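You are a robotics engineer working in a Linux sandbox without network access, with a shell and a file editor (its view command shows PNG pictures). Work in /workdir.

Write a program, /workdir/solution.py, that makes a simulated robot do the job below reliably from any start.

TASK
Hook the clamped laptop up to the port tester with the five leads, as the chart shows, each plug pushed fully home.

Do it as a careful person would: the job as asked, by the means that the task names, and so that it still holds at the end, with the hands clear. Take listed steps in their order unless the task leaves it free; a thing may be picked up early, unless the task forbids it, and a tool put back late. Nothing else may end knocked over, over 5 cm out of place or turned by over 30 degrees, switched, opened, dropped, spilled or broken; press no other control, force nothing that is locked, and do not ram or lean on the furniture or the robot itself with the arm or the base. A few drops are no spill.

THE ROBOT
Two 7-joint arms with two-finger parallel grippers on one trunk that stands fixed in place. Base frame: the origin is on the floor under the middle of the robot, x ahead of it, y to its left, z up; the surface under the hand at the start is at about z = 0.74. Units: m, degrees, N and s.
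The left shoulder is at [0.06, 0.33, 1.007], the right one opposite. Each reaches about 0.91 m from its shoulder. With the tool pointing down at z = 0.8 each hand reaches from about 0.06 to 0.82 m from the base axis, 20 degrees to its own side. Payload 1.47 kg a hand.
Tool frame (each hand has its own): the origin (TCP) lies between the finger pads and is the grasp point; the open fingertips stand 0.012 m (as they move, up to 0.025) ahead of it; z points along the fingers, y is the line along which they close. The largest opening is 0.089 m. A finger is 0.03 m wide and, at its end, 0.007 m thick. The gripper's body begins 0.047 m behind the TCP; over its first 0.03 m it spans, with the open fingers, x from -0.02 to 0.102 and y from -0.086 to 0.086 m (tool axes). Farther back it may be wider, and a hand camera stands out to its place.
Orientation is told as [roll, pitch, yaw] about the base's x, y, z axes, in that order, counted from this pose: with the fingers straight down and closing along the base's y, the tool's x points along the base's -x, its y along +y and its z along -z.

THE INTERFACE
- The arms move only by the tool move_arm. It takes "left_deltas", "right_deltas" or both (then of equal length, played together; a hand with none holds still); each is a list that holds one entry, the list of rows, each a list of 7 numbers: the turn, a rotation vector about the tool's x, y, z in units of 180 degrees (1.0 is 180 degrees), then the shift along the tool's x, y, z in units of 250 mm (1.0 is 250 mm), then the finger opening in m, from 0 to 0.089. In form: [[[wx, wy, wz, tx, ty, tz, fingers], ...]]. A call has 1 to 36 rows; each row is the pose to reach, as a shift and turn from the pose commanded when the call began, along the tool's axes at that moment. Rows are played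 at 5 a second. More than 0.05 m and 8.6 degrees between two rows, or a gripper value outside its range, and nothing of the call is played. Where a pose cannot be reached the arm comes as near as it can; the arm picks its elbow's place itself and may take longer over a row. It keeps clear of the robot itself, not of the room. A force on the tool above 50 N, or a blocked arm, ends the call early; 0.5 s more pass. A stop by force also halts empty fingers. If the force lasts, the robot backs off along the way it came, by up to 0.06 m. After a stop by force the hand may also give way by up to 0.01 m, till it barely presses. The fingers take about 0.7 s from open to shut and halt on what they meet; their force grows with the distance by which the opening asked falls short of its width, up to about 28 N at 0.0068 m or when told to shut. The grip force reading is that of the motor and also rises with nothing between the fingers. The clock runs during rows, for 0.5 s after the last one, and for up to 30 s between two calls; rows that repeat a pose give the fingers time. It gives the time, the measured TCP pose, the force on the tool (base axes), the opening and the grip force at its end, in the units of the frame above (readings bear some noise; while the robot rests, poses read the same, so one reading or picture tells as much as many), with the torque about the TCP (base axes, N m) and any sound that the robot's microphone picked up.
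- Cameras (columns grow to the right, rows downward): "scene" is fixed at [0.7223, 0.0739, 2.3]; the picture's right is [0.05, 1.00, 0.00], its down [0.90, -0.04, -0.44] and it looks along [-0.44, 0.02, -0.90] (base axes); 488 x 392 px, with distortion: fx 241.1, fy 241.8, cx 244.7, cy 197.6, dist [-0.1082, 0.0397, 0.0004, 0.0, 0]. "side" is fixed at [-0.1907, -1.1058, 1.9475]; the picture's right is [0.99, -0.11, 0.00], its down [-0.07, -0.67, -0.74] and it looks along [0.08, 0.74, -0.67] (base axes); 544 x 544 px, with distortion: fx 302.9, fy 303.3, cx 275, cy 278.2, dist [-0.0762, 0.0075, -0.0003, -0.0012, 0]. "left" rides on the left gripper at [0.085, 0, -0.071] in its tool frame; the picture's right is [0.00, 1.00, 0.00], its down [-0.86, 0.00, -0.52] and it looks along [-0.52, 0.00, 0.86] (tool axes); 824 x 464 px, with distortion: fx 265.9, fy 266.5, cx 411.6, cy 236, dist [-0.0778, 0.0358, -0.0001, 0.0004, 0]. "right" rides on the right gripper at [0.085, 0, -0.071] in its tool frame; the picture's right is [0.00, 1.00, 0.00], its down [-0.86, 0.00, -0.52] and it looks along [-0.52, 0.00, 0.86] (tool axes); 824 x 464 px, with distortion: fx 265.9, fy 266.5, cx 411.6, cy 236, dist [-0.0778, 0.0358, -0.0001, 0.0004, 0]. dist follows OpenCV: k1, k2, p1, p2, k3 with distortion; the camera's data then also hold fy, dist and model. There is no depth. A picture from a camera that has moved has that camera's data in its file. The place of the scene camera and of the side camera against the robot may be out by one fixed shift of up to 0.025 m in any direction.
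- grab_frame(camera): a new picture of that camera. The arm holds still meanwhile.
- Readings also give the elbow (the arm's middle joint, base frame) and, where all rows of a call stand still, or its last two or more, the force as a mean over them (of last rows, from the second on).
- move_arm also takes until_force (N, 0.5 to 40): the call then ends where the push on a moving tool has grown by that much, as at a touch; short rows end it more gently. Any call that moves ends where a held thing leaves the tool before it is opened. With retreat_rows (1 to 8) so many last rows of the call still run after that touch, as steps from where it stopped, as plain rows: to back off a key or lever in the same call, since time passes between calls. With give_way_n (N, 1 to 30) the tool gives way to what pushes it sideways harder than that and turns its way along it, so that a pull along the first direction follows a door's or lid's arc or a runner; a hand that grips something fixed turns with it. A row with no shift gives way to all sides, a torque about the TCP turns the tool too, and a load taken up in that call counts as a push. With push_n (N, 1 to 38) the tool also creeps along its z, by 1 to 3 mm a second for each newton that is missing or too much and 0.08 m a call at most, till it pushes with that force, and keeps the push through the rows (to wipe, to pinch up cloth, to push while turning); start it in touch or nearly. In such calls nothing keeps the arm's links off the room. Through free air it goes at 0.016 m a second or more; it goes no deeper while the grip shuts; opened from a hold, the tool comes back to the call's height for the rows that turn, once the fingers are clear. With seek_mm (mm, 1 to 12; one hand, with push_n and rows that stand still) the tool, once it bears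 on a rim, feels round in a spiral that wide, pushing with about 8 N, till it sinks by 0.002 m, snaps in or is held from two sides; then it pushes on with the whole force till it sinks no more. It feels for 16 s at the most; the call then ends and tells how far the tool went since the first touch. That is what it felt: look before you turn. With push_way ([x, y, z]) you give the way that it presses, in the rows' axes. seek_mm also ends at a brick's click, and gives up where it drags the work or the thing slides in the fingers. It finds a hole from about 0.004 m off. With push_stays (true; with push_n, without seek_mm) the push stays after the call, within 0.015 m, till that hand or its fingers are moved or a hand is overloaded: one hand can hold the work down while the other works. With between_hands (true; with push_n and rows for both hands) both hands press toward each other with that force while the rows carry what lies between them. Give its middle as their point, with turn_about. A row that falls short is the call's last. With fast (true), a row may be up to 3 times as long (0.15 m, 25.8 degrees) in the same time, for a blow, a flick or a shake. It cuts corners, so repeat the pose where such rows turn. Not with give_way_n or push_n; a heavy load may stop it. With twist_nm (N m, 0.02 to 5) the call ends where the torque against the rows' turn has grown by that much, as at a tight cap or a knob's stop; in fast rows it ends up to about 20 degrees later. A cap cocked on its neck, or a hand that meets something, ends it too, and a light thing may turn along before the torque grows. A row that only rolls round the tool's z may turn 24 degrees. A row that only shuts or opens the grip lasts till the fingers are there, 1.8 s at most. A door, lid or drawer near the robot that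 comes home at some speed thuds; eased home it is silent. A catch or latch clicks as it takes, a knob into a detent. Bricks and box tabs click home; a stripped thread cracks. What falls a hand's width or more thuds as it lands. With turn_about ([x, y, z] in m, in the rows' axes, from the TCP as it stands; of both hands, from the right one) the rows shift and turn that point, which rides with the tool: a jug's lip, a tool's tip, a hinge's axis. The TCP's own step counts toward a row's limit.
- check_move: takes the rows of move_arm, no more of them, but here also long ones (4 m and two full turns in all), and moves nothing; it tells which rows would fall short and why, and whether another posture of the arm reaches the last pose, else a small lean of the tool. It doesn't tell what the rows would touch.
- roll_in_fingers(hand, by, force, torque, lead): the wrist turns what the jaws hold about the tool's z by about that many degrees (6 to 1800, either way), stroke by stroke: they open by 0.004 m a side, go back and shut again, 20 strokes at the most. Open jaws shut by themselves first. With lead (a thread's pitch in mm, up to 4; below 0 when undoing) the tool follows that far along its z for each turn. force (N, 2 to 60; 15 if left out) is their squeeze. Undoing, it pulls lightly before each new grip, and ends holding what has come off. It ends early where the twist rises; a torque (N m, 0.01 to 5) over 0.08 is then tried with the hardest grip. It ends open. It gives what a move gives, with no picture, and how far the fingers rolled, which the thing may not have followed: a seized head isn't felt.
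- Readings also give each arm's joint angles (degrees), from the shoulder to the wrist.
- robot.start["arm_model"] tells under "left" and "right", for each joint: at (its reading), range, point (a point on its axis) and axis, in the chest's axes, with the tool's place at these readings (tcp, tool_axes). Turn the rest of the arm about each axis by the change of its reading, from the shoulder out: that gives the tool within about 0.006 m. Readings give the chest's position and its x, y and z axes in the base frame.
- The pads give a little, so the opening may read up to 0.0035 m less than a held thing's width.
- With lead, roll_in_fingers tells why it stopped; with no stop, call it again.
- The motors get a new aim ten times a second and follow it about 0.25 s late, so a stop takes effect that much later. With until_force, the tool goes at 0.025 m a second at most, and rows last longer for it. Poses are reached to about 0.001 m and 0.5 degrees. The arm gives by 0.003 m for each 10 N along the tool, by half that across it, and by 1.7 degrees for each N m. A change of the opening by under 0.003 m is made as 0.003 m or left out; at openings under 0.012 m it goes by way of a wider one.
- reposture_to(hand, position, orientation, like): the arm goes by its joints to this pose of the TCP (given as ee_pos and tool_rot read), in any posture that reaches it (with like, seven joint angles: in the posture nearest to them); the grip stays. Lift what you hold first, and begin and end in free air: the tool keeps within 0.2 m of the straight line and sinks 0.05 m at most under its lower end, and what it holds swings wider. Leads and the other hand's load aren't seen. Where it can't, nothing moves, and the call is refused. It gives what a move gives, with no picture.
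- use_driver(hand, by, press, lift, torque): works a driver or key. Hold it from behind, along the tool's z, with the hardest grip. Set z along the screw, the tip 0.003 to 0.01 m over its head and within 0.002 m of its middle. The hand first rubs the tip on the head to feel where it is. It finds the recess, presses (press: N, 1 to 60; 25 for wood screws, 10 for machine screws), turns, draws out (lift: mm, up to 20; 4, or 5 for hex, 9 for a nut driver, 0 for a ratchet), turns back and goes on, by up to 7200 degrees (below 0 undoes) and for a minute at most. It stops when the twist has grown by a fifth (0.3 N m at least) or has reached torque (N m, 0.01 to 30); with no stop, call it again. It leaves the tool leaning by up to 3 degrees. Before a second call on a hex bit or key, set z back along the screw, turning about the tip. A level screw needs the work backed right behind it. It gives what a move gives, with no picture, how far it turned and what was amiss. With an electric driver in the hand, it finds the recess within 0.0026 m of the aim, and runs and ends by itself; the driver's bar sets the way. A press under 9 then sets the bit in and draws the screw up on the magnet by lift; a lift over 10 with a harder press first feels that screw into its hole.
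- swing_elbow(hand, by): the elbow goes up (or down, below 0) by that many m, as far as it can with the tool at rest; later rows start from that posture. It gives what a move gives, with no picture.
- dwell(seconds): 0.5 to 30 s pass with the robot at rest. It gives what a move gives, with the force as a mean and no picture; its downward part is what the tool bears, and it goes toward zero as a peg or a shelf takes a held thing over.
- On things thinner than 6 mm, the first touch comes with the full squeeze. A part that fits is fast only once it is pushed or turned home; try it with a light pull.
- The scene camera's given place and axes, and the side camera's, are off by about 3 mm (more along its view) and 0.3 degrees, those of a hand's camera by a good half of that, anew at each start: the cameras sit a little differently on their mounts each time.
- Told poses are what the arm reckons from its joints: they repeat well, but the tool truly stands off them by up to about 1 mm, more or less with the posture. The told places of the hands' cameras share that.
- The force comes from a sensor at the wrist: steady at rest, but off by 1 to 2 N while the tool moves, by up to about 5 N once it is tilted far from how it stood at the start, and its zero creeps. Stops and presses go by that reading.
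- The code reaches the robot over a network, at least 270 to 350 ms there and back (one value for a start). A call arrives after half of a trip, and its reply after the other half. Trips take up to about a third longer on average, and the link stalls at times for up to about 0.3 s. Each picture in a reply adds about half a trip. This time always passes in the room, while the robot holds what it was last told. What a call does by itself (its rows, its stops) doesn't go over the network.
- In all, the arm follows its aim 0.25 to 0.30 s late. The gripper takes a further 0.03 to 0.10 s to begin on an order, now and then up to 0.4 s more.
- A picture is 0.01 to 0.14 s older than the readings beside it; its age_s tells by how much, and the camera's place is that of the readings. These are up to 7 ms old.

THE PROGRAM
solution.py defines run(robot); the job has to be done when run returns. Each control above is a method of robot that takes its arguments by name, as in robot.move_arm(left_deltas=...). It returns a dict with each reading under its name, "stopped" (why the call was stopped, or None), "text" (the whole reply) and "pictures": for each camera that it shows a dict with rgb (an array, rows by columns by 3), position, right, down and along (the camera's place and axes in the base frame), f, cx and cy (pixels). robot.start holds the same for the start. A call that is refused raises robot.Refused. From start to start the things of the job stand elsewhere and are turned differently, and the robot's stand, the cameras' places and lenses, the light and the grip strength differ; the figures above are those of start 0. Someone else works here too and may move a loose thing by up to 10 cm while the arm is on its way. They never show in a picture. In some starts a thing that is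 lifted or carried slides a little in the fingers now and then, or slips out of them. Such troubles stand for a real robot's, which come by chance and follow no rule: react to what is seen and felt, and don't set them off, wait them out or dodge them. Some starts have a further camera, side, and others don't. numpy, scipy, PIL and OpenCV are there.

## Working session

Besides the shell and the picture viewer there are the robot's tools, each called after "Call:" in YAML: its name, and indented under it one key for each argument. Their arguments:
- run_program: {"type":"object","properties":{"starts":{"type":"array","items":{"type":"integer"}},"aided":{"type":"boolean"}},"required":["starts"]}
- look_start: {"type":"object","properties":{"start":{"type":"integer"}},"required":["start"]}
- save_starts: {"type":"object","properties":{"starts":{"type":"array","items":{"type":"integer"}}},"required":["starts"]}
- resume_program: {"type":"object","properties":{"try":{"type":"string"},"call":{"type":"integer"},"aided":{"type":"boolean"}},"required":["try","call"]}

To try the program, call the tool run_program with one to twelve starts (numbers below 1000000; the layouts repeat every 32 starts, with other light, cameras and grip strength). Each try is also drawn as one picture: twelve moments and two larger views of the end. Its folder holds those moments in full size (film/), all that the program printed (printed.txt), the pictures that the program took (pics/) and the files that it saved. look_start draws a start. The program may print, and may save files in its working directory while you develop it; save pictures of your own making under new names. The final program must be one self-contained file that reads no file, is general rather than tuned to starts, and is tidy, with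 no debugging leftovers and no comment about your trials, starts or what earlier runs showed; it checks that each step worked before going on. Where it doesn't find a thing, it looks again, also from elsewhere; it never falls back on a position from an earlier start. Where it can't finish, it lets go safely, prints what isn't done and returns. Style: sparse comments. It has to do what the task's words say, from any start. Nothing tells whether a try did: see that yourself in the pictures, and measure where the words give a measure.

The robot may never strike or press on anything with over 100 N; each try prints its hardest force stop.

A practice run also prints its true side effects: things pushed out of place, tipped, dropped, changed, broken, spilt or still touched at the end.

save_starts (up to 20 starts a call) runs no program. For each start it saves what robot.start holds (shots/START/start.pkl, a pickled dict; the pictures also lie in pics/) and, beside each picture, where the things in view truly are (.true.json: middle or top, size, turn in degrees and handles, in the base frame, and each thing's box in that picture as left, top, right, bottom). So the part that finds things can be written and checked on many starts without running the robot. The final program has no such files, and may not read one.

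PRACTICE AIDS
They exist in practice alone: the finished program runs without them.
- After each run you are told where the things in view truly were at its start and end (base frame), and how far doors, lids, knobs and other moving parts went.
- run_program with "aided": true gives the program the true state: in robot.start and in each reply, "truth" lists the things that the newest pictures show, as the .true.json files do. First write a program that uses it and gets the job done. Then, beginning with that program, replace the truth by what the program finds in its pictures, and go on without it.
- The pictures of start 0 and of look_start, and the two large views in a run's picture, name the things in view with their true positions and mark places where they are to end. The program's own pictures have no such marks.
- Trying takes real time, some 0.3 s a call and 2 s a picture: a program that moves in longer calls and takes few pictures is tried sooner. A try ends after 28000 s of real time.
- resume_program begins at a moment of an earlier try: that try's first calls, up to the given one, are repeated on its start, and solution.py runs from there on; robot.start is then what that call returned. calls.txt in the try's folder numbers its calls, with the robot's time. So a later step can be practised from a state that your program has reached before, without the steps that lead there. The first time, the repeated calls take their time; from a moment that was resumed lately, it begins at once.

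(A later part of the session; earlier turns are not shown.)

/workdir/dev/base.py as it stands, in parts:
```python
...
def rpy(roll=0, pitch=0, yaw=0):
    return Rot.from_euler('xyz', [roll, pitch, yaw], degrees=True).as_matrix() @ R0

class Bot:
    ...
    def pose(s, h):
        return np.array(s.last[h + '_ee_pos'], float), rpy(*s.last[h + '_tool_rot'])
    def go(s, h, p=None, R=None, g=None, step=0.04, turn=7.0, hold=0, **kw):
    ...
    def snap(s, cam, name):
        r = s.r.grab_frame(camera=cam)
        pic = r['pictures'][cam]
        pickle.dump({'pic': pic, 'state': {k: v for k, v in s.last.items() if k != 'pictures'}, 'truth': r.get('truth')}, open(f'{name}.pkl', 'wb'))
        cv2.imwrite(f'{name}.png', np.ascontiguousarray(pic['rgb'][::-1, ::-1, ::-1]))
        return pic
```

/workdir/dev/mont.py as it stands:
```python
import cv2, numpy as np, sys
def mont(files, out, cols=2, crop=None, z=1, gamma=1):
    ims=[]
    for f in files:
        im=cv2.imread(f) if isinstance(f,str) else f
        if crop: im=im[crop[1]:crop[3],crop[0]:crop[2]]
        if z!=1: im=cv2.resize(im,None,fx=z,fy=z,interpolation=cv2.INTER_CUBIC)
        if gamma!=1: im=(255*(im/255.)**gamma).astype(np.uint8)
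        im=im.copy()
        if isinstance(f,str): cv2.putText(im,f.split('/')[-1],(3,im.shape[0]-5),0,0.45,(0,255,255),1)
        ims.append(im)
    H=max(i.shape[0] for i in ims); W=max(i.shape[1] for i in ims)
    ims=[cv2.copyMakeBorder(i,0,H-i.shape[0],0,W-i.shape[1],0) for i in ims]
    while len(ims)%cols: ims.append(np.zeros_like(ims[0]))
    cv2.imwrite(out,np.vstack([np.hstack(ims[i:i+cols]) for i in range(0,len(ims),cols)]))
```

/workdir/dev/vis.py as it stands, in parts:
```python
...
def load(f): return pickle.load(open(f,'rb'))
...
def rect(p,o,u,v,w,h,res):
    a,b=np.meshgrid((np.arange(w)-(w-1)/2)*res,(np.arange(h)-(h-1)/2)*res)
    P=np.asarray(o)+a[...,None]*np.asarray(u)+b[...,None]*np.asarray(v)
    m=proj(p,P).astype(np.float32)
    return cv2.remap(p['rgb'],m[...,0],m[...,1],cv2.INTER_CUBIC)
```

View /workdir/v/a.png

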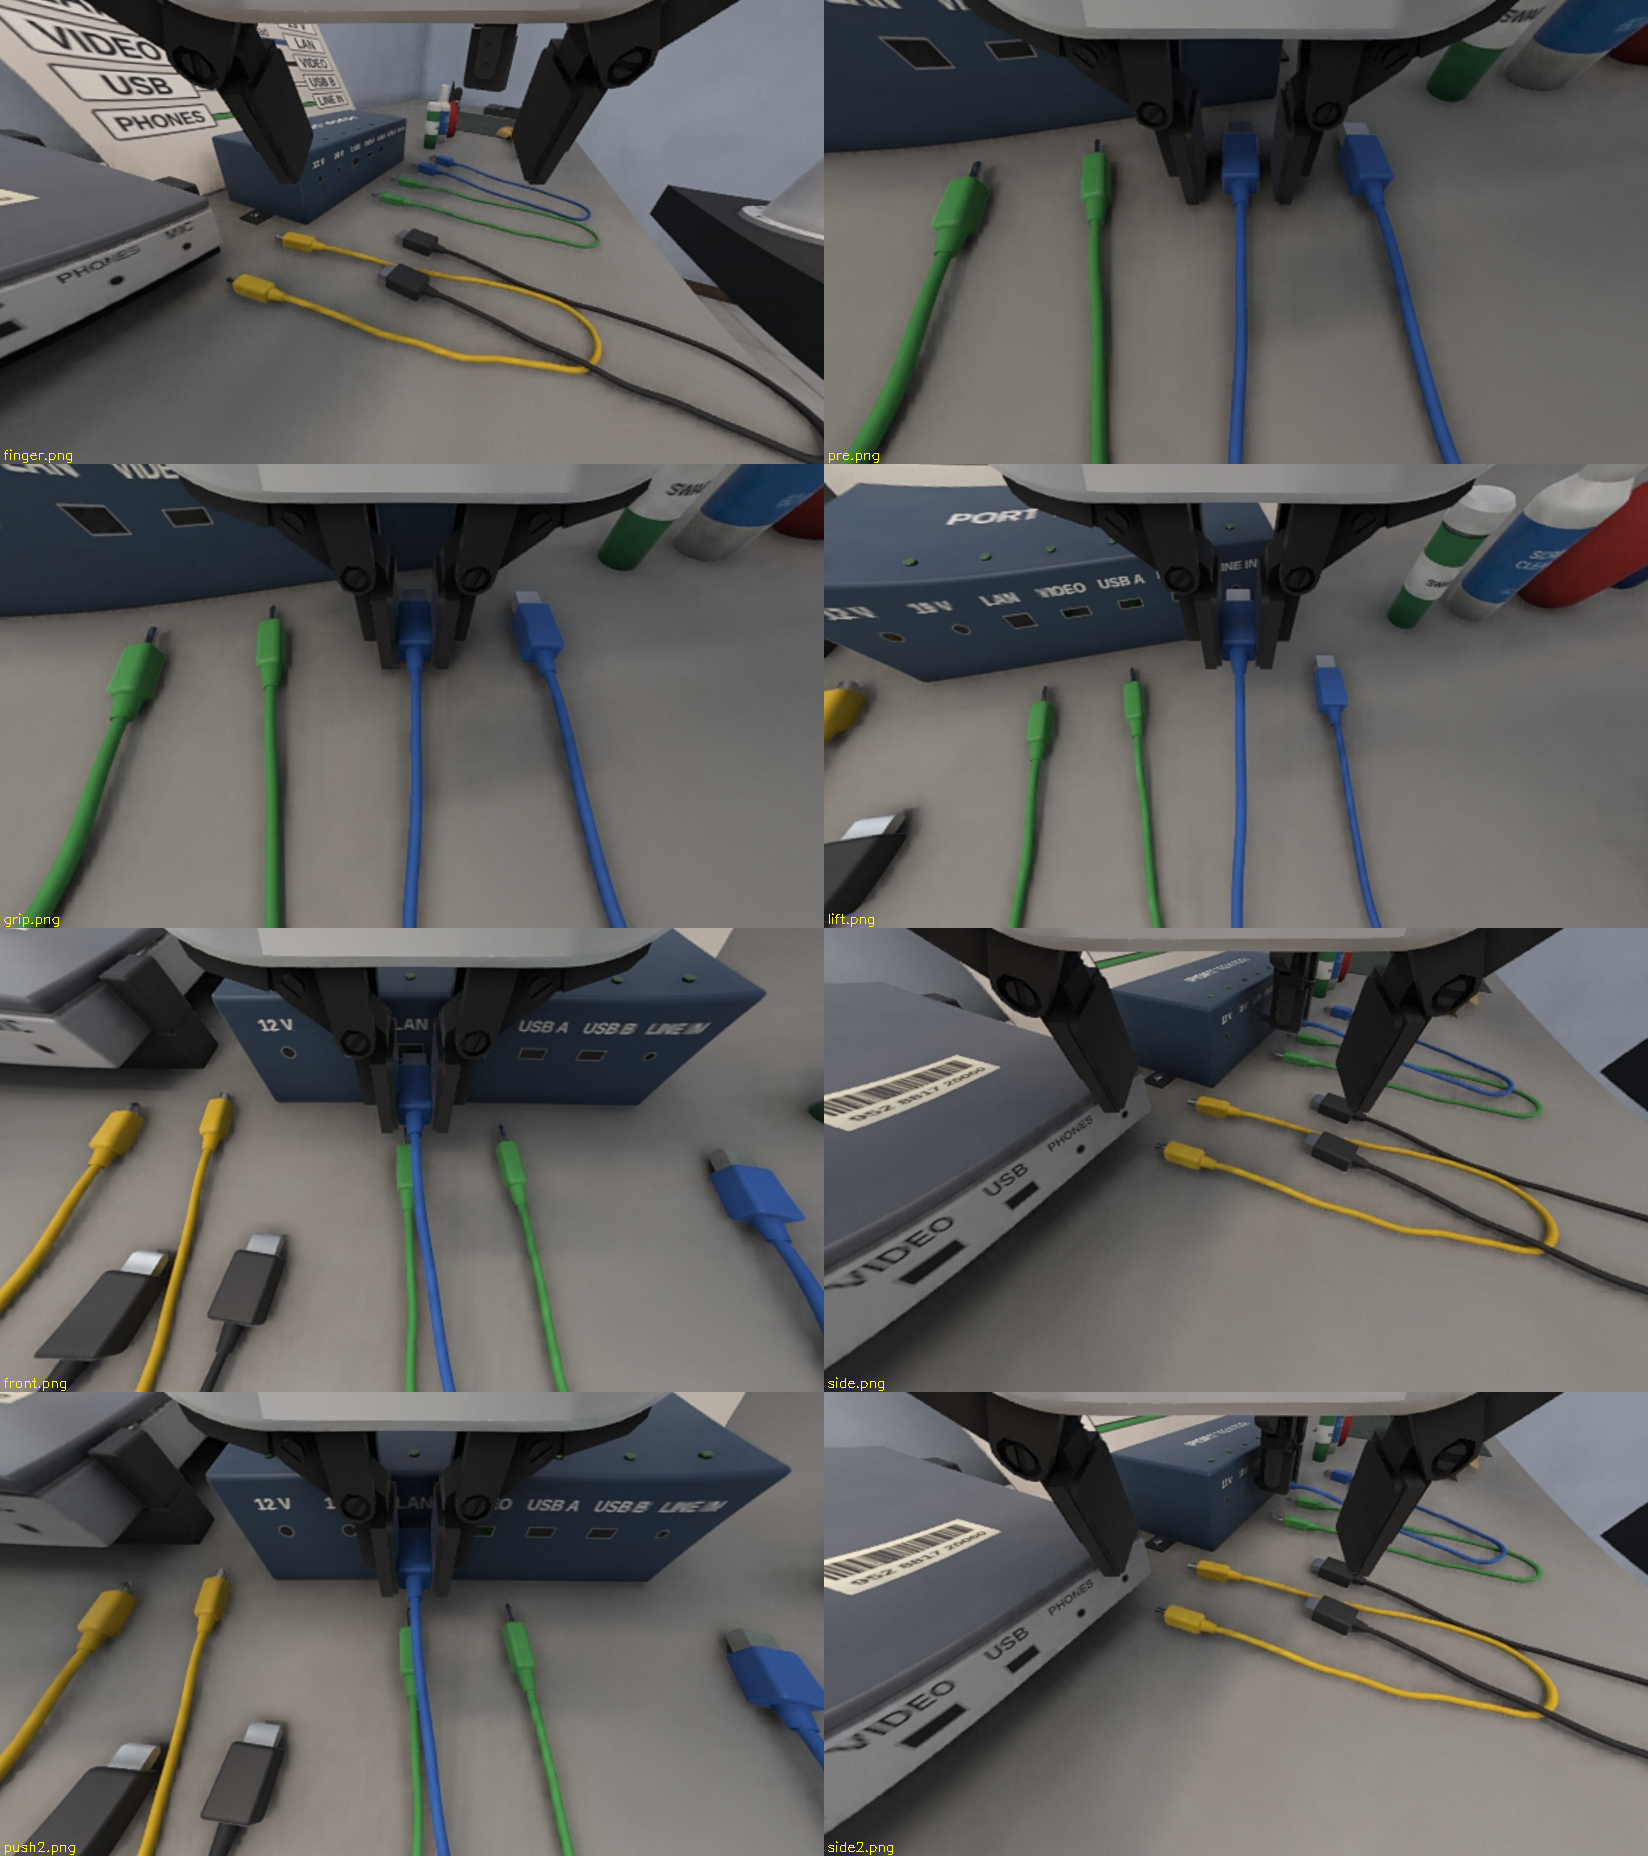

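```bash
cd /workdir; tail -18 runs/004*/calls.txt; cat >> dev/base.py <<'EOF'

def show(tag, r, h):
    print(tag, r['clock'], r[h+'_ee_pos'], r[h+'_tool_rot'], 'F', r[h+'_force'], 'M', r[h+'_moment'], r[h+'_opening'], r[h+'_grasp_force'], '|', (r['stopped'] or '')[:90])
    std = ('clock','left_','right_','chest','left joints','right joints','stopped in')
    for l in r['text'].split('\n'):
        if not l.startswith(std): print('    |', l)
EOF
cat dev/base.py > solution.py; cat >> solution.py <<'EOF'

def run(robot):
    b = Bot(robot); h='right'; b.grip[h]=0
    show('start', b.last, h)
    still=[0,0,0,0,0,0,0]
    for F in (4,8,12,16,20,25,30):
        r=b.last=robot.move_arm(right_deltas=[[still]*5], push_n=F, push_way=[-1,0,0]); show(f'push {F}', r, h)
        print(sorted(set(r.keys())-set(robot.start.keys())))
    b.snap(h,'home')
    r=b.go(h, g=0.023, hold=2); show('open', r, h)
    p,R=b.pose(h)
    r=b.go(h, p+[-0.003,0,0.05]); show('up', r, h)
    b.snap(h,'after')
    b.go(h, [0.55,-0.25,0.9], g=0.089)
    b.go('left', [0.62,-0.06,0.82], rpy(0,-15,-90))
    b.snap('left','side')
    b.go('left', [0.55,0.2,0.9], rpy())
    b.go(h, [0.65,-0.12,0.86])
    b.snap(h,'top')
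EOF
```

```text
28 53.7 s move_arm
29 54.0 s grab_frame
30 55.4 s move_arm
31 55.8 s grab_frame
32 58.6 s move_arm
33 59.8 s move_arm
34 60.2 s grab_frame
35 63.1 s move_arm
36 63.5 s grab_frame
37 66.0 s move_arm
38 66.3 s grab_frame
39 66.8 s grab_frame
40 68.6 s move_arm
41 69.0 s grab_frame
42 69.4 s grab_frame
43 71.2 s move_arm
44 71.5 s grab_frame
45 72.0 s grab_frame
```

Call:
resume_program:
  try: "004_start0"
  call: 35

```text
start 0: the program ran to its end; ended at 90 s after 17 calls; force stops 0; side effects: none; picture: runs/005_start0/film.png
truly, at the start (base frame, m): power lead middle [0.479, 0.014, 0.743]; power plug middle [0.607, 0.062, 0.746], turned -84.0 degrees; power plug middle [0.617, 0.005, 0.746], turned -81.0 degrees; network lead middle [0.443, -0.24, 0.743]; network plug middle [0.582, -0.24, 0.747], turned -102.0 degrees; network plug middle [0.57, -0.297, 0.747], turned -102.0 degrees; video lead middle [0.385, -0.005, 0.744]; video plug middle [0.514, 0.007, 0.746], turned -97.0 degrees; video plug middle [0.523, -0.047, 0.746], turned -97.0 degrees; data lead middle [0.438, 0.265, 0.743]; data plug middle [0.571, 0.298, 0.745], turned -88.0 degrees; data plug middle [0.573, 0.24, 0.745], turned -88.0 degrees; sound lead middle [0.45, -0.151, 0.743]; sound plug middle [0.586, -0.115, 0.745], turned -87.0 degrees; sound plug middle [0.588, -0.173, 0.745], turned -87.0 degrees
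truly, at the end (base frame, m): power lead middle [0.479, 0.014, 0.743]; power plug middle [0.607, 0.062, 0.746], turned -84.0 degrees; power plug middle [0.617, 0.005, 0.746], turned -81.0 degrees; network lead middle [0.47, -0.181, 0.752]; network plug middle [0.623, -0.117, 0.782], turned -90.0 degrees; network plug middle [0.571, -0.297, 0.747], turned -108.0 degrees; video lead middle [0.385, -0.005, 0.744]; video plug middle [0.514, 0.007, 0.746], turned -97.0 degrees; video plug middle [0.523, -0.047, 0.746], turned -97.0 degrees; data lead middle [0.438, 0.265, 0.743]; data plug middle [0.571, 0.298, 0.745], turned -88.0 degrees; data plug middle [0.573, 0.24, 0.745], turned -88.0 degrees; sound lead middle [0.45, -0.151, 0.743]; sound plug middle [0.586, -0.115, 0.745], turned -87.0 degrees; sound plug middle [0.588, -0.173, 0.745], turned -87.0 degrees; hookup chart middle [0.869, -0.175, 0.873], turned -90.0 degrees
start 63.1 [0.5989, -0.1197, 0.8017] [0.0, 0.1, 0.3] F [0.1, -0.3, -0.2] M [0.04, 0.0, 0.01] 0.016 28.0 | 
    | left hand out of reach, approached as far as the arm can: row 10 (row 10: joint 7 at its end (1 is at the shoulder); short by 0.012 m and 3.0 degrees)
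push 4 65.0 [0.6051, -0.1183, 0.8022] [0.0, 0.2, 0.4] F [-2.1, 1.1, -0.1] M [0.07, 0.04, 0.04] 0.016 28.1 | 
['left_mean force', "right joints allow a turn about the tool's z of", 'right_mean force']
push 8 66.8 [0.6098, -0.1179, 0.8024] [0.0, 0.4, 0.4] F [-4.4, 1.1, 1.2] M [0.02, 0.04, 0.04] 0.016 27.6 | 
['left_mean force', "right joints allow a turn about the tool's z of", 'right_mean force']
push 12 68.7 [0.6119, -0.1178, 0.8024] [0.0, 0.7, 0.5] F [-11.8, -0.3, 4.8] M [0.0, 0.08, 0.0] 0.016 28.1 | 
['left_mean force', "right joints allow a turn about the tool's z of", 'right_mean force']
push 16 70.5 [0.6165, -0.1178, 0.8024] [-0.1, 0.8, 0.4] F [-15.7, -1.4, 6.2] M [0.02, 0.1, -0.05] 0.016 27.9 | 
    | heard: snap
['heard', 'left_mean force', "right joints allow a turn about the tool's z of", 'right_mean force']
push 20 72.3 [0.6166, -0.1177, 0.8025] [-0.1, 1.0, 0.4] F [-18.6, -2.0, 7.2] M [-0.01, 0.1, -0.07] 0.016 28.0 | 
['left_mean force', "right joints allow a turn about the tool's z of", 'right_mean force']
push 25 74.2 [0.617, -0.1176, 0.8022] [-0.2, 1.2, 0.4] F [-23.9, -2.9, 9.2] M [-0.03, 0.17, -0.09] 0.016 28.1 | 
['left_mean force', "right joints allow a turn about the tool's z of", 'right_mean force']
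push 30 76.1 [0.6178, -0.1176, 0.8013] [-0.3, 1.9, 0.4] F [-28.5, -2.9, 10.4] M [-0.07, 0.34, -0.11] 0.016 27.9 | 
['left_mean force', "right joints allow a turn about the tool's z of", 'right_mean force']
open 79.2 [0.6177, -0.1177, 0.8014] [-0.2, 2.1, 0.3] F [0.1, 0.1, -0.1] M [-0.01, 0.01, 0.0] 0.0227 0.1 | 
up 80.6 [0.6249, -0.1195, 0.8523] [0.2, 0.1, 0.4] F [-0.1, 0.0, 0.0] M [0.0, -0.02, 0.0] 0.0227 0.1 |
```

```bash
cd /workdir; ls runs; cat runs/005*/printed.txt; python -c "
import sys,glob; sys.path.insert(0,'dev')
from mont import *
d=glob.glob('runs/005*')[0]+'/'
mont([d+n+'.png' for n in 'home after side top'.split()],'v/a.png')
"
```

```text
002_start0
003_start0
004_start0
005_start0
start 63.1 [0.5989, -0.1197, 0.8017] [0.0, 0.1, 0.3] F [0.1, -0.3, -0.2] M [0.04, 0.0, 0.01] 0.016 28.0 | 
    | left hand out of reach, approached as far as the arm can: row 10 (row 10: joint 7 at its end (1 is at the shoulder); short by 0.012 m and 3.0 degrees)
push 4 65.0 [0.6051, -0.1183, 0.8022] [0.0, 0.2, 0.4] F [-2.1, 1.1, -0.1] M [0.07, 0.04, 0.04] 0.016 28.1 | 
['left_mean force', "right joints allow a turn about the tool's z of", 'right_mean force']
push 8 66.8 [0.6098, -0.1179, 0.8024] [0.0, 0.4, 0.4] F [-4.4, 1.1, 1.2] M [0.02, 0.04, 0.04] 0.016 27.6 | 
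['left_mean force', "right joints allow a turn about the tool's z of", 'right_mean force']
push 12 68.7 [0.6119, -0.1178, 0.8024] [0.0, 0.7, 0.5] F [-11.8, -0.3, 4.8] M [0.0, 0.08, 0.0] 0.016 28.1 | 
['left_mean force', "right joints allow a turn about the tool's z of", 'right_mean force']
push 16 70.5 [0.6165, -0.1178, 0.8024] [-0.1, 0.8, 0.4] F [-15.7, -1.4, 6.2] M [0.02, 0.1, -0.05] 0.016 27.9 | 
    | heard: snap
['heard', 'left_mean force', "right joints allow a turn about the tool's z of", 'right_mean force']
push 20 72.3 [0.6166, -0.1177, 0.8025] [-0.1, 1.0, 0.4] F [-18.6, -2.0, 7.2] M [-0.01, 0.1, -0.07] 0.016 28.0 | 
['left_mean force', "right joints allow a turn about the tool's z of", 'right_mean force']
push 25 74.2 [0.617, -0.1176, 0.8022] [-0.2, 1.2, 0.4] F [-23.9, -2.9, 9.2] M [-0.03, 0.17, -0.09] 0.016 28.1 | 
['left_mean force', "right joints allow a turn about the tool's z of", 'right_mean force']
push 30 76.1 [0.6178, -0.1176, 0.8013] [-0.3, 1.9, 0.4] F [-28.5, -2.9, 10.4] M [-0.07, 0.34, -0.11] 0.016 27.9 | 
['left_mean force', "right joints allow a turn about the tool's z of", 'right_mean force']
open 79.2 [0.6177, -0.1177, 0.8014] [-0.2, 2.1, 0.3] F [0.1, 0.1, -0.1] M [-0.01, 0.01, 0.0] 0.0227 0.1 | 
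up 80.6 [0.6249, -0.1195, 0.8523] [0.2, 0.1, 0.4] F [-0.1, 0.0, 0.0] M [0.0, -0.02, 0.0] 0.0227 0.1 | 
```

View /workdir/v/a.png

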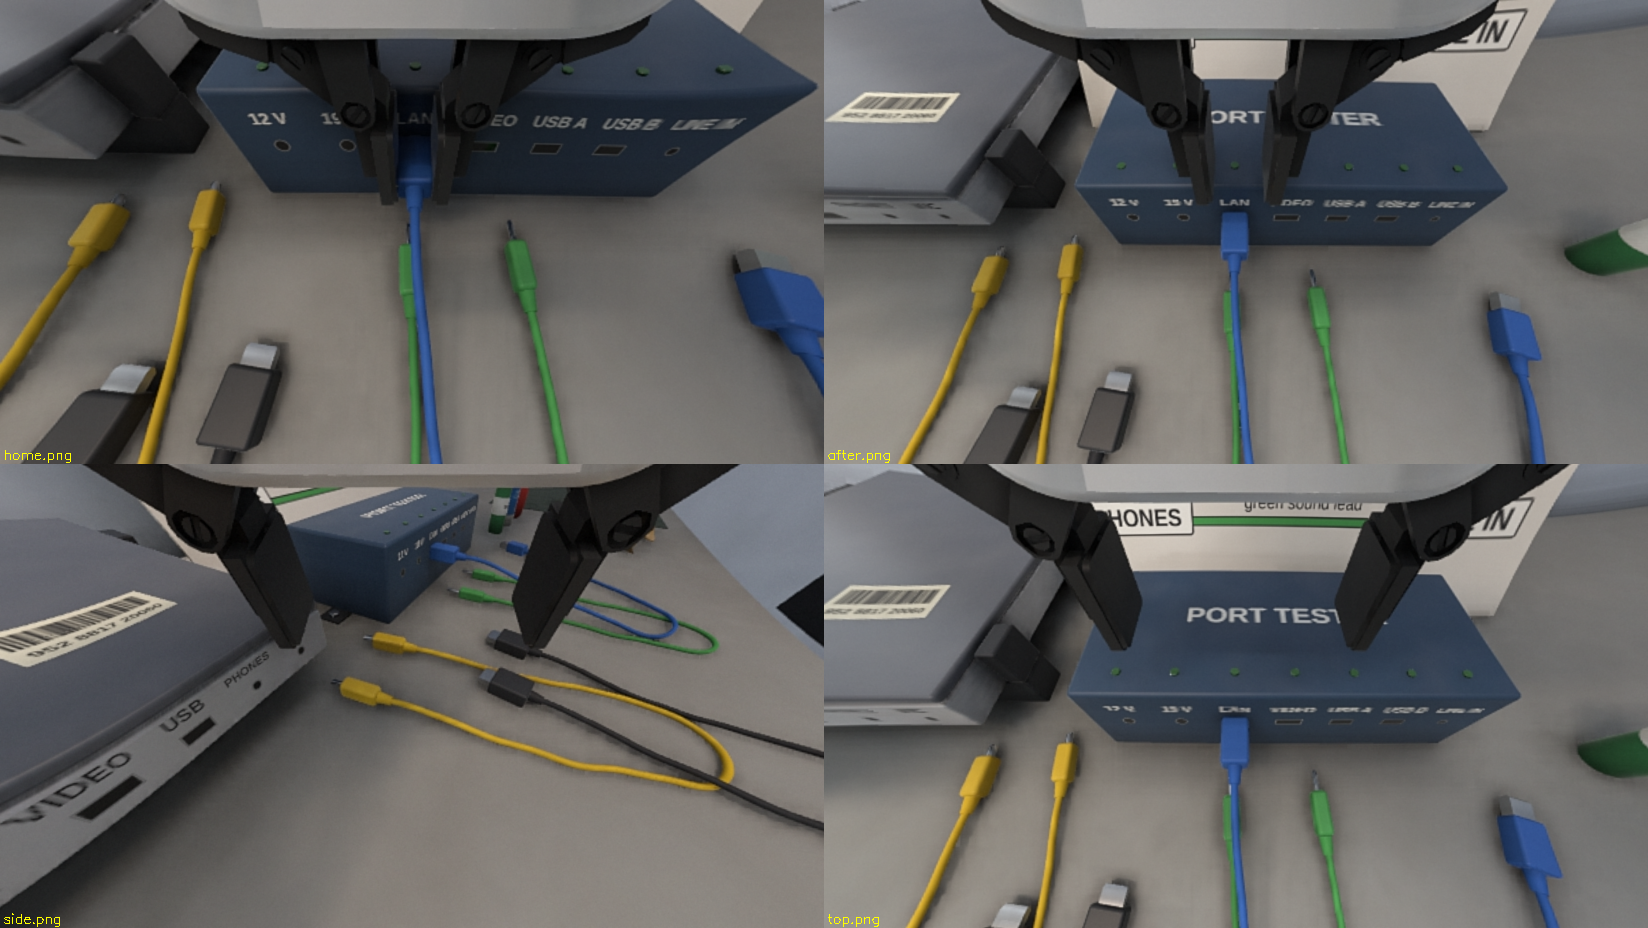

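```bash
cd /workdir; cat > /tmp/a.py <<'EOF'
import json,glob,sys,pickle
sys.path.insert(0,'dev')
from vis import *
from mont import mont
ims=[]
for s in range(16):
    T={}
    for f in glob.glob(f'shots/{s}/pics/*.true.json'):
        for t in json.load(open(f))['things']:
            if 'plug' in t['name']: T[(t['name'],tuple(t['centre']))]=t
    print(s,' | '.join(f"{k[0][:3]} {k[1][0]:.3f} {k[1][1]:+.3f} {int(round((k[1][2]-.74)*1000))} {t['yaw']+90:+.0f}"+(f" T{t['tilt']}" if t['tilt']!=90 else '') for k,t in sorted(T.items())))
    d=pickle.load(open(f'shots/{s}/start.pkl','rb'))
    a=[rect(d['pictures'][c],[0.5,0,0.742],[0,-1,0],[-1,0,0],400,240,0.0025)[...,::-1] for c in ('left','right')]
    ims.append(np.hstack([a[0][:,:200],a[1][:,200:]]))
mont(ims,'v/a.png',4)
EOF
python /tmp/a.py
```

```text
0 dat 0.571 +0.298 5 +2 | dat 0.573 +0.240 5 +2 | net 0.570 -0.297 7 -12 | net 0.582 -0.240 7 -12 | pow 0.607 +0.062 6 +6 | pow 0.617 +0.005 6 +9 | sou 0.586 -0.115 5 +3 | sou 0.588 -0.173 5 +3 | vid 0.514 +0.007 6 -7 | vid 0.523 -0.047 6 -7
1 dat 0.650 +0.315 5 +15 | dat 0.665 +0.259 5 +15 | net 0.621 -0.190 7 +27 | net 0.647 -0.242 7 +27 | pow 0.596 +0.143 6 -13 | pow 0.608 +0.199 6 -11 | sou 0.599 -0.023 5 +7 | sou 0.606 -0.080 5 +7 | vid 0.632 +0.030 6 -14 | vid 0.646 +0.086 6 -14
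2 dat 0.502 +0.118 5 -15 | dat 0.518 +0.173 5 -15 | net 0.558 -0.283 7 +22 | net 0.580 -0.337 7 +22 | pow 0.657 +0.011 6 -2 | pow 0.659 +0.069 6 -2 | sou 0.612 -0.205 5 +1 | sou 0.631 -0.148 5 -11 | vid 0.529 -0.049 6 +0 | vid 0.579 -0.100 6 +8
3 dat 0.598 +0.193 5 -37 | dat 0.632 +0.239 5 -37 | net 0.621 -0.304 7 +8 | net 0.629 -0.362 7 +8 | pow 0.594 +0.106 6 +11 | pow 0.613 +0.051 6 +16 | sou 0.603 -0.205 5 -10 | sou 0.613 -0.148 5 -10 | vid 0.523 -0.079 6 -39 | vid 0.572 -0.038 6 -41
4 dat 0.600 +0.159 5 +15 | dat 0.615 +0.103 5 +15 | net 0.572 -0.374 7 -2 | net 0.577 -0.317 7 -2 | pow 0.431 -0.038 6 -2 | pow 0.433 +0.020 6 -2 | sou 0.520 -0.162 5 +36 | sou 0.554 -0.210 5 +32 | vid 0.497 -0.062 6 -22 | vid 0.518 -0.008 6 -22
5 dat 0.614 +0.192 5 -5 | dat 0.618 +0.250 5 -5 | net 0.648 -0.297 7 -7 | net 0.654 -0.239 7 -7 | pow 0.673 +0.119 6 -8 | pow 0.681 +0.176 6 -8 | sou 0.659 -0.118 5 -9 | sou 0.660 -0.175 5 -11 | vid 0.617 +0.001 6 +24 | vid 0.642 -0.051 6 +21
6 dat 0.538 +0.195 5 -39 | dat 0.575 +0.240 5 -39 | net 0.541 -0.262 7 +18 | net 0.558 -0.318 7 +18 | pow 0.507 +0.078 6 +8 | pow 0.516 +0.021 6 +8 | sou 0.566 -0.136 5 +30 | sou 0.595 -0.187 5 +30 | vid 0.579 -0.070 6 -25 | vid 0.604 -0.018 6 -25
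7 dat 0.628 +0.277 5 +19 | dat 0.666 +0.228 5 +25 | net 0.602 -0.176 7 +26 | net 0.628 -0.228 7 +26 | pow 0.549 +0.262 6 +9 | pow 0.553 +0.200 6 +7 | sou 0.584 -0.027 5 -16 | sou 0.600 +0.027 6 -11 | vid 0.618 +0.145 6 +17 | vid 0.643 +0.092 6 +19
8 dat 0.467 +0.137 5 -26 | dat 0.493 +0.189 5 -26 | net 0.572 -0.355 7 +17 | net 0.589 -0.411 7 +17 | pow 0.491 +0.020 6 -25 | pow 0.516 +0.073 6 -25 | sou 0.517 -0.229 5 +15 | sou 0.533 -0.285 5 +15 | vid 0.545 -0.046 6 +3 | vid 0.547 -0.104 6 +3
9 dat 0.470 +0.268 5 +8 | dat 0.478 +0.211 5 +8 | net 0.552 -0.241 7 +20 | net 0.571 -0.295 7 +20 | pow 0.563 +0.112 6 +38 | pow 0.598 +0.067 6 +36 | sou 0.563 -0.098 5 -11 | sou 0.573 -0.041 6 -16 T89 | vid 0.532 +0.059 6 +9 | vid 0.544 +0.004 6 +1
10 dat 0.665 +0.236 5 +13 | dat 0.678 +0.179 5 +13 | net 0.649 -0.258 7 +28 | net 0.676 -0.310 7 +28 | pow 0.594 +0.156 6 +10 | pow 0.604 +0.099 6 +10 | sou 0.649 -0.129 5 +11 | sou 0.660 -0.186 5 +11 | vid 0.578 -0.123 6 -11 | vid 0.590 -0.066 6 -11
11 dat 0.700 +0.220 5 -11 | dat 0.711 +0.277 5 -11 | net 0.689 -0.339 7 +36 | net 0.723 -0.386 7 +36 | pow 0.703 +0.136 6 +7 | pow 0.710 +0.078 6 +7 | sou 0.644 -0.169 5 +4 | sou 0.648 -0.227 5 +4 | vid 0.606 -0.095 6 -19 | vid 0.625 -0.040 6 -19
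12 dat 0.606 +0.306 5 +17 | dat 0.623 +0.250 5 +17 | net 0.695 -0.285 7 +15 | net 0.710 -0.341 7 +15 | pow 0.585 +0.162 6 +8 | pow 0.593 +0.104 6 +8 | sou 0.673 -0.177 5 -9 | sou 0.682 -0.120 5 -5 | vid 0.615 -0.002 6 +21 | vid 0.617 -0.039 6 +20
13 dat 0.611 +0.183 5 +23 | dat 0.634 +0.130 5 +23 | net 0.601 -0.236 7 +6 | net 0.607 -0.294 7 +6 | pow 0.492 +0.124 6 +4 | pow 0.495 +0.070 6 +3 T89 | sou 0.614 -0.183 5 -17 | sou 0.631 -0.127 5 -17 | vid 0.602 -0.028 6 -9 | vid 0.611 +0.029 6 -9
14 dat 0.448 +0.269 6 +23 T89 | dat 0.469 +0.215 6 +26 | net 0.578 -0.330 7 -1 | net 0.579 -0.272 7 -1 | pow 0.569 +0.107 6 -30 | pow 0.598 +0.157 6 -30 | sou 0.540 -0.122 5 +23 | sou 0.562 -0.176 5 +23 | vid 0.595 +0.047 6 +20 | vid 0.615 -0.007 6 +20
15 dat 0.435 +0.238 6 +23 | dat 0.456 +0.185 5 +18 | net 0.580 -0.283 7 -4 | net 0.584 -0.225 7 -4 | pow 0.476 +0.060 6 -24 | pow 0.511 +0.110 6 -34 | sou 0.563 -0.139 5 -1 | sou 0.565 -0.081 5 -1 | vid 0.560 +0.048 6 +18 | vid 0.578 -0.007 6 +18
```

View /workdir/v/a.png

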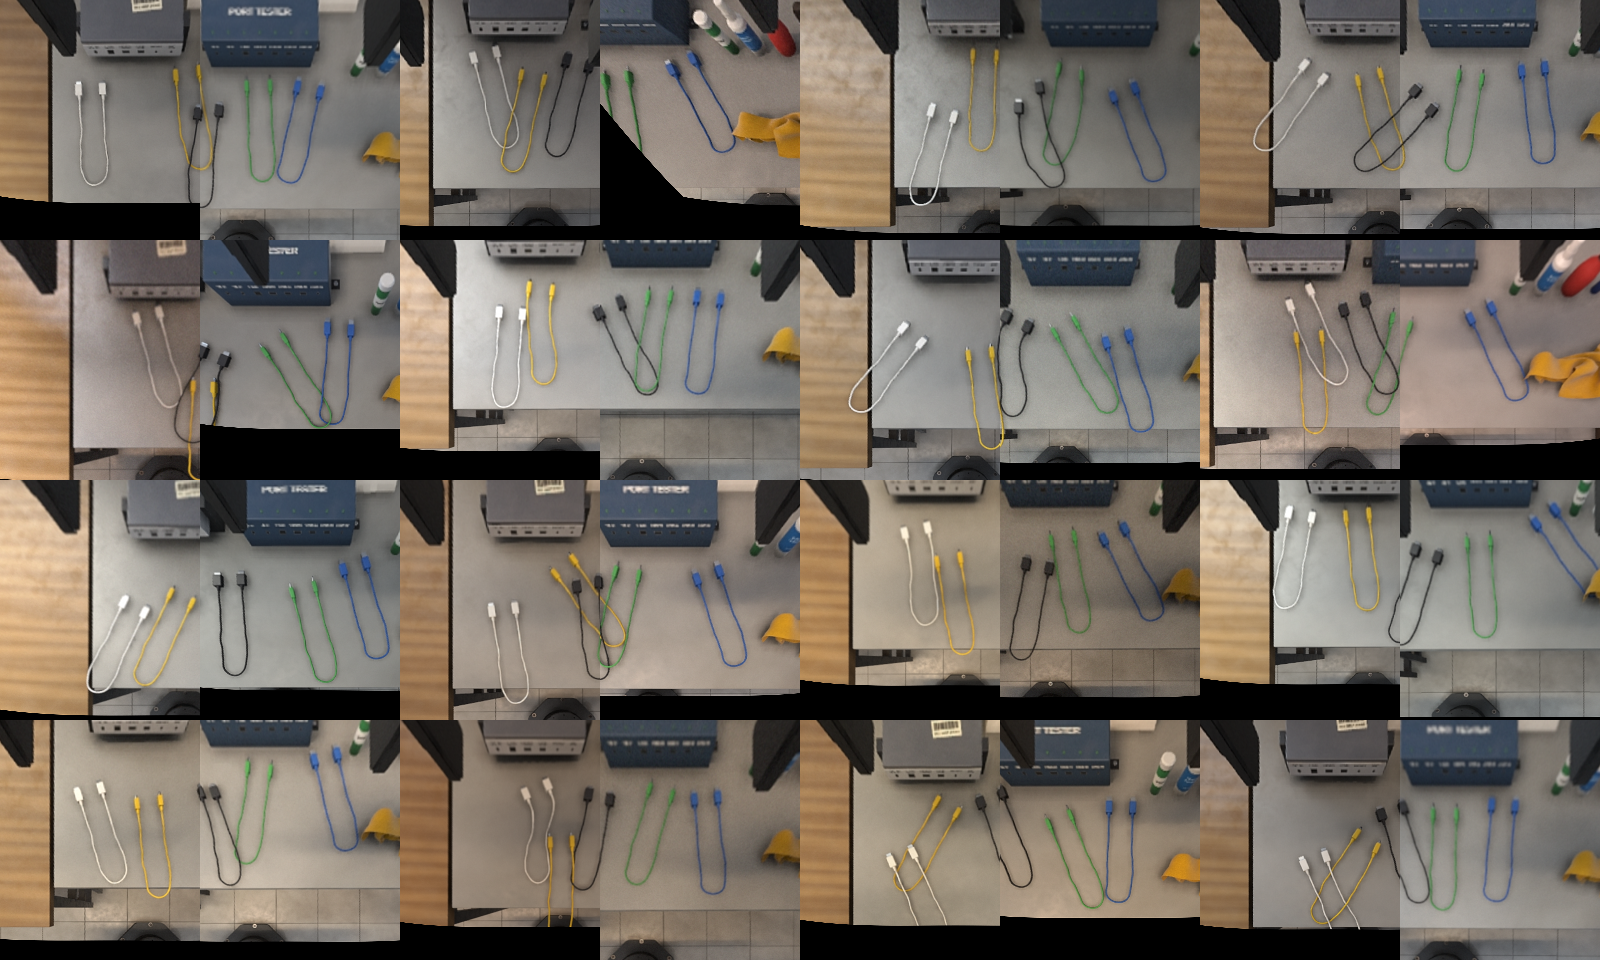

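```bash
cd /workdir; cat dev/base.py > solution.py; cat >> solution.py <<'EOF'

TZ=0.74
def tool(pt, yaw, pitch, lift=0.0008):
    R=rpy(0,pitch,yaw)
    tip=np.array([pt[0],pt[1],TZ+lift+0.014*abs(np.sin(np.radians(pitch)))])
    return tip-0.0258*R[:,2],R
def grab(b,h,pt,yaw,pitch,g):
    p,R=tool(pt,yaw,pitch)
    b.go(h,p+[0,0,0.08],R,g=g)
    b.go(h,p+[0,0,0.01],R)
    r=b.go(h,p,R,step=0.004,until_force=4); show('down',r,h)
    r=b.go(h,g=0); show('grip',r,h)
    return b.pose(h)
def plug(c,yaw,tip):
    a=np.radians(yaw); u=np.array([np.cos(a),np.sin(a)])
    return np.array(c)+u*((0.038+tip)/2-tip-0.017)
def over(b,h,name,y):
    b.go(h,b.pose(h)[0]+[0,0,0.05])
    b.go(h,[0.45,y,0.98],rpy(),g=0.089)
    b.snap(h,name)
def run(robot):
    b = Bot(robot)
    b.go('left', [0.45, 0.30, 0.98], rpy())
    h='right'
    p,R=grab(b,h,(0.352,-0.222),-102,0,0.03)
    b.snap(h,'pinch')
    b.go(h,p+[0,0,0.03]); b.go(h,p+[-0.12,0,0.03],step=0.02); r=b.go(h,p+[-0.12,0,0.005]); show('drag',r,h); b.go(h,g=0.03)
    over(b,h,'a',-0.15)
    p,R=grab(b,h,(0.40,-0.126),3,0,0.025)
    b.go(h,p+[0,0,0.02]); b.go(h,p+[-0.13,0.02,0.02],step=0.02); r=b.go(h,p+[-0.13,0.02,0.005]); show('drag',r,h); b.go(h,g=0.025)
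    over(b,h,'b',-0.15)
    h='left'
    p,R=grab(b,h,plug((0.573,0.24),2,0.009),2,-15,0.032)
    b.snap(h,'hold')
    b.go(h,p+[0,0,0.02]); b.go(h,p+[-0.13,-0.04,0.02],step=0.02); r=b.go(h,p+[-0.13,-0.04,0.001]); show('drag',r,h); b.go(h,g=0.032)
    over(b,h,'c',0.2)
    p,R=grab(b,h,plug((0.571,0.298),2,0.009),2,-15,0.032)
    b.go(h,p+[0,0,0.02]); b.go(h,p+[-0.13,-0.04,0.02],step=0.02); r=b.go(h,p+[-0.13,-0.04,0.001]); show('drag',r,h); b.go(h,g=0.032)
    over(b,h,'d',0.2)
    p,R=grab(b,h,plug((0.514,0.007),-7,0.009),-7,-15,0.034)
    b.snap(h,'holdv')
    b.go('right',[0.45,-0.25,0.95],rpy(0,-45,80))
    for k,dz in enumerate((0.1,0.2,0.3,0.5)):
        b.go(h,p+[0,0,dz],step=0.02)
        b.snap('right',f'lift{k}')
EOF
```

```text
(no output)
```

Call:
run_program:
  starts: [0]

```text
start 0: the program ran to its end; ended at 90 s after 61 calls; force stops 0; side effects: video lead a is still touched; picture: runs/006_start0/film.png
truly, at the start (base frame, m): power lead middle [0.479, 0.014, 0.743]; power plug middle [0.607, 0.062, 0.746], turned -84.0 degrees; power plug middle [0.617, 0.005, 0.746], turned -81.0 degrees; network lead middle [0.443, -0.24, 0.743]; network plug middle [0.582, -0.24, 0.747], turned -102.0 degrees; network plug middle [0.57, -0.297, 0.747], turned -102.0 degrees; video lead middle [0.385, -0.005, 0.744]; video plug middle [0.514, 0.007, 0.746], turned -97.0 degrees; video plug middle [0.523, -0.047, 0.746], turned -97.0 degrees; data lead middle [0.438, 0.265, 0.743]; data plug middle [0.571, 0.298, 0.745], turned -88.0 degrees; data plug middle [0.573, 0.24, 0.745], turned -88.0 degrees; sound lead middle [0.45, -0.151, 0.743]; sound plug middle [0.586, -0.115, 0.745], turned -87.0 degrees; sound plug middle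 [0.588, -0.173, 0.745], turned -87.0 degrees
truly, at the end (base frame, m): power lead middle [0.479, 0.016, 0.743]; power plug middle [0.607, 0.062, 0.746], turned -84.0 degrees; power plug middle [0.617, 0.005, 0.746], turned -81.0 degrees; network lead middle [0.322, -0.237, 0.743]; network plug middle [0.469, -0.211, 0.747], turned -98.0 degrees; network plug middle [0.443, -0.297, 0.747], turned -91.0 degrees; video lead middle [0.464, 0.016, 1.041]; video plug middle [0.515, 0.007, 1.247], turned -97.0 degrees; video plug middle [0.478, -0.001, 0.795], turned 86.0 degrees; data lead middle [0.315, 0.248, 0.742]; data plug middle [0.443, 0.258, 0.745], turned -99.0 degrees; data plug middle [0.449, 0.189, 0.745], turned -110.0 degrees; sound lead middle [0.326, -0.135, 0.742]; sound plug middle [0.456, -0.115, 0.745], turned -94.0 degrees; sound plug middle [0.469, -0.164, 0.745], turned -93.0 degrees; swab tube middle [0.625, -0.387, 0.784], turned -90.0 degrees
down 9.0 [0.3529, -0.2224, 0.7671] [0.1, 0.3, -101.9] F [0.2, -0.2, 0.4] M [0.03, 0.02, -0.01] 0.0297 0.0 | 
grip 10.2 [0.3529, -0.2224, 0.7672] [0.2, 0.3, -101.9] F [0.2, -0.2, 0.5] M [0.02, 0.01, 0.0] 0.0025 27.4 | 
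drag 14.8 [0.2331, -0.2215, 0.7721] [0.1, 0.3, -101.9] F [-0.4, 0.0, -0.5] M [0.0, -0.06, 0.0] 0.002 27.9 | 
down 26.0 [0.3996, -0.127, 0.7664] [-0.1, -0.5, 3.1] F [-0.2, -0.1, 0.1] M [0.02, -0.03, 0.0] 0.0249 0.1 | 
grip 27.2 [0.4009, -0.1268, 0.7662] [-0.1, -0.5, 3.1] F [-0.1, 0.0, 0.2] M [0.0, -0.01, 0.01] 0.0028 27.6 | 
drag 31.5 [0.2712, -0.107, 0.771] [0.1, -0.3, 3.0] F [0.2, -0.1, 0.1] M [0.02, 0.02, 0.01] 0.0028 28.1 | 
down 42.5 [0.5643, 0.2397, 0.7692] [0.0, -15.0, 2.2] F [0.0, 0.0, 0.3] M [0.0, 0.0, 0.0] 0.0316 0.2 | 
grip 44.2 [0.5639, 0.2396, 0.769] [0.0, -15.0, 2.2] F [0.2, 0.2, 0.0] M [-0.01, 0.01, 0.0] 0.0171 27.6 | 
drag 49.0 [0.4345, 0.2002, 0.7701] [0.0, -15.0, 2.2] F [0.2, 0.2, 0.0] M [-0.02, 0.02, -0.01] 0.0171 27.8 | 
down 58.6 [0.5611, 0.2973, 0.769] [0.0, -15.2, 1.9] F [0.2, 0.2, 0.0] M [-0.02, 0.02, -0.02] 0.0316 0.0 | 
grip 59.8 [0.5611, 0.2976, 0.7693] [0.0, -15.2, 2.0] F [0.0, 0.1, 0.1] M [-0.02, 0.02, -0.02] 0.0168 28.1 | 
drag 64.1 [0.4313, 0.2577, 0.771] [0.0, -15.2, 2.0] F [-0.1, 0.4, 0.0] M [-0.05, -0.02, -0.01] 0.0168 28.0 | 
down 73.9 [0.505, 0.0088, 0.7702] [-0.2, -14.9, -6.9] F [-0.3, 0.4, 2.0] M [-0.01, 0.04, -0.02] 0.0336 0.0 | 
grip 75.2 [0.5048, 0.0089, 0.7692] [-0.2, -14.8, -6.9] F [0.0, 0.0, 0.4] M [0.01, 0.03, 0.0] 0.0213 27.9 |
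```

```bash
cd /workdir; python -c "
import sys,glob; sys.path.insert(0,'dev')
from mont import *
d=glob.glob('runs/006*')[0]+'/'
mont([d+n+'.png' for n in 'pinch a b hold c d holdv lift0'.split()],'v/a.png')
mont([d+n+'.png' for n in 'lift1 lift2 lift3'.split()],'v/b.png')
"
```

```text
(no output)
```

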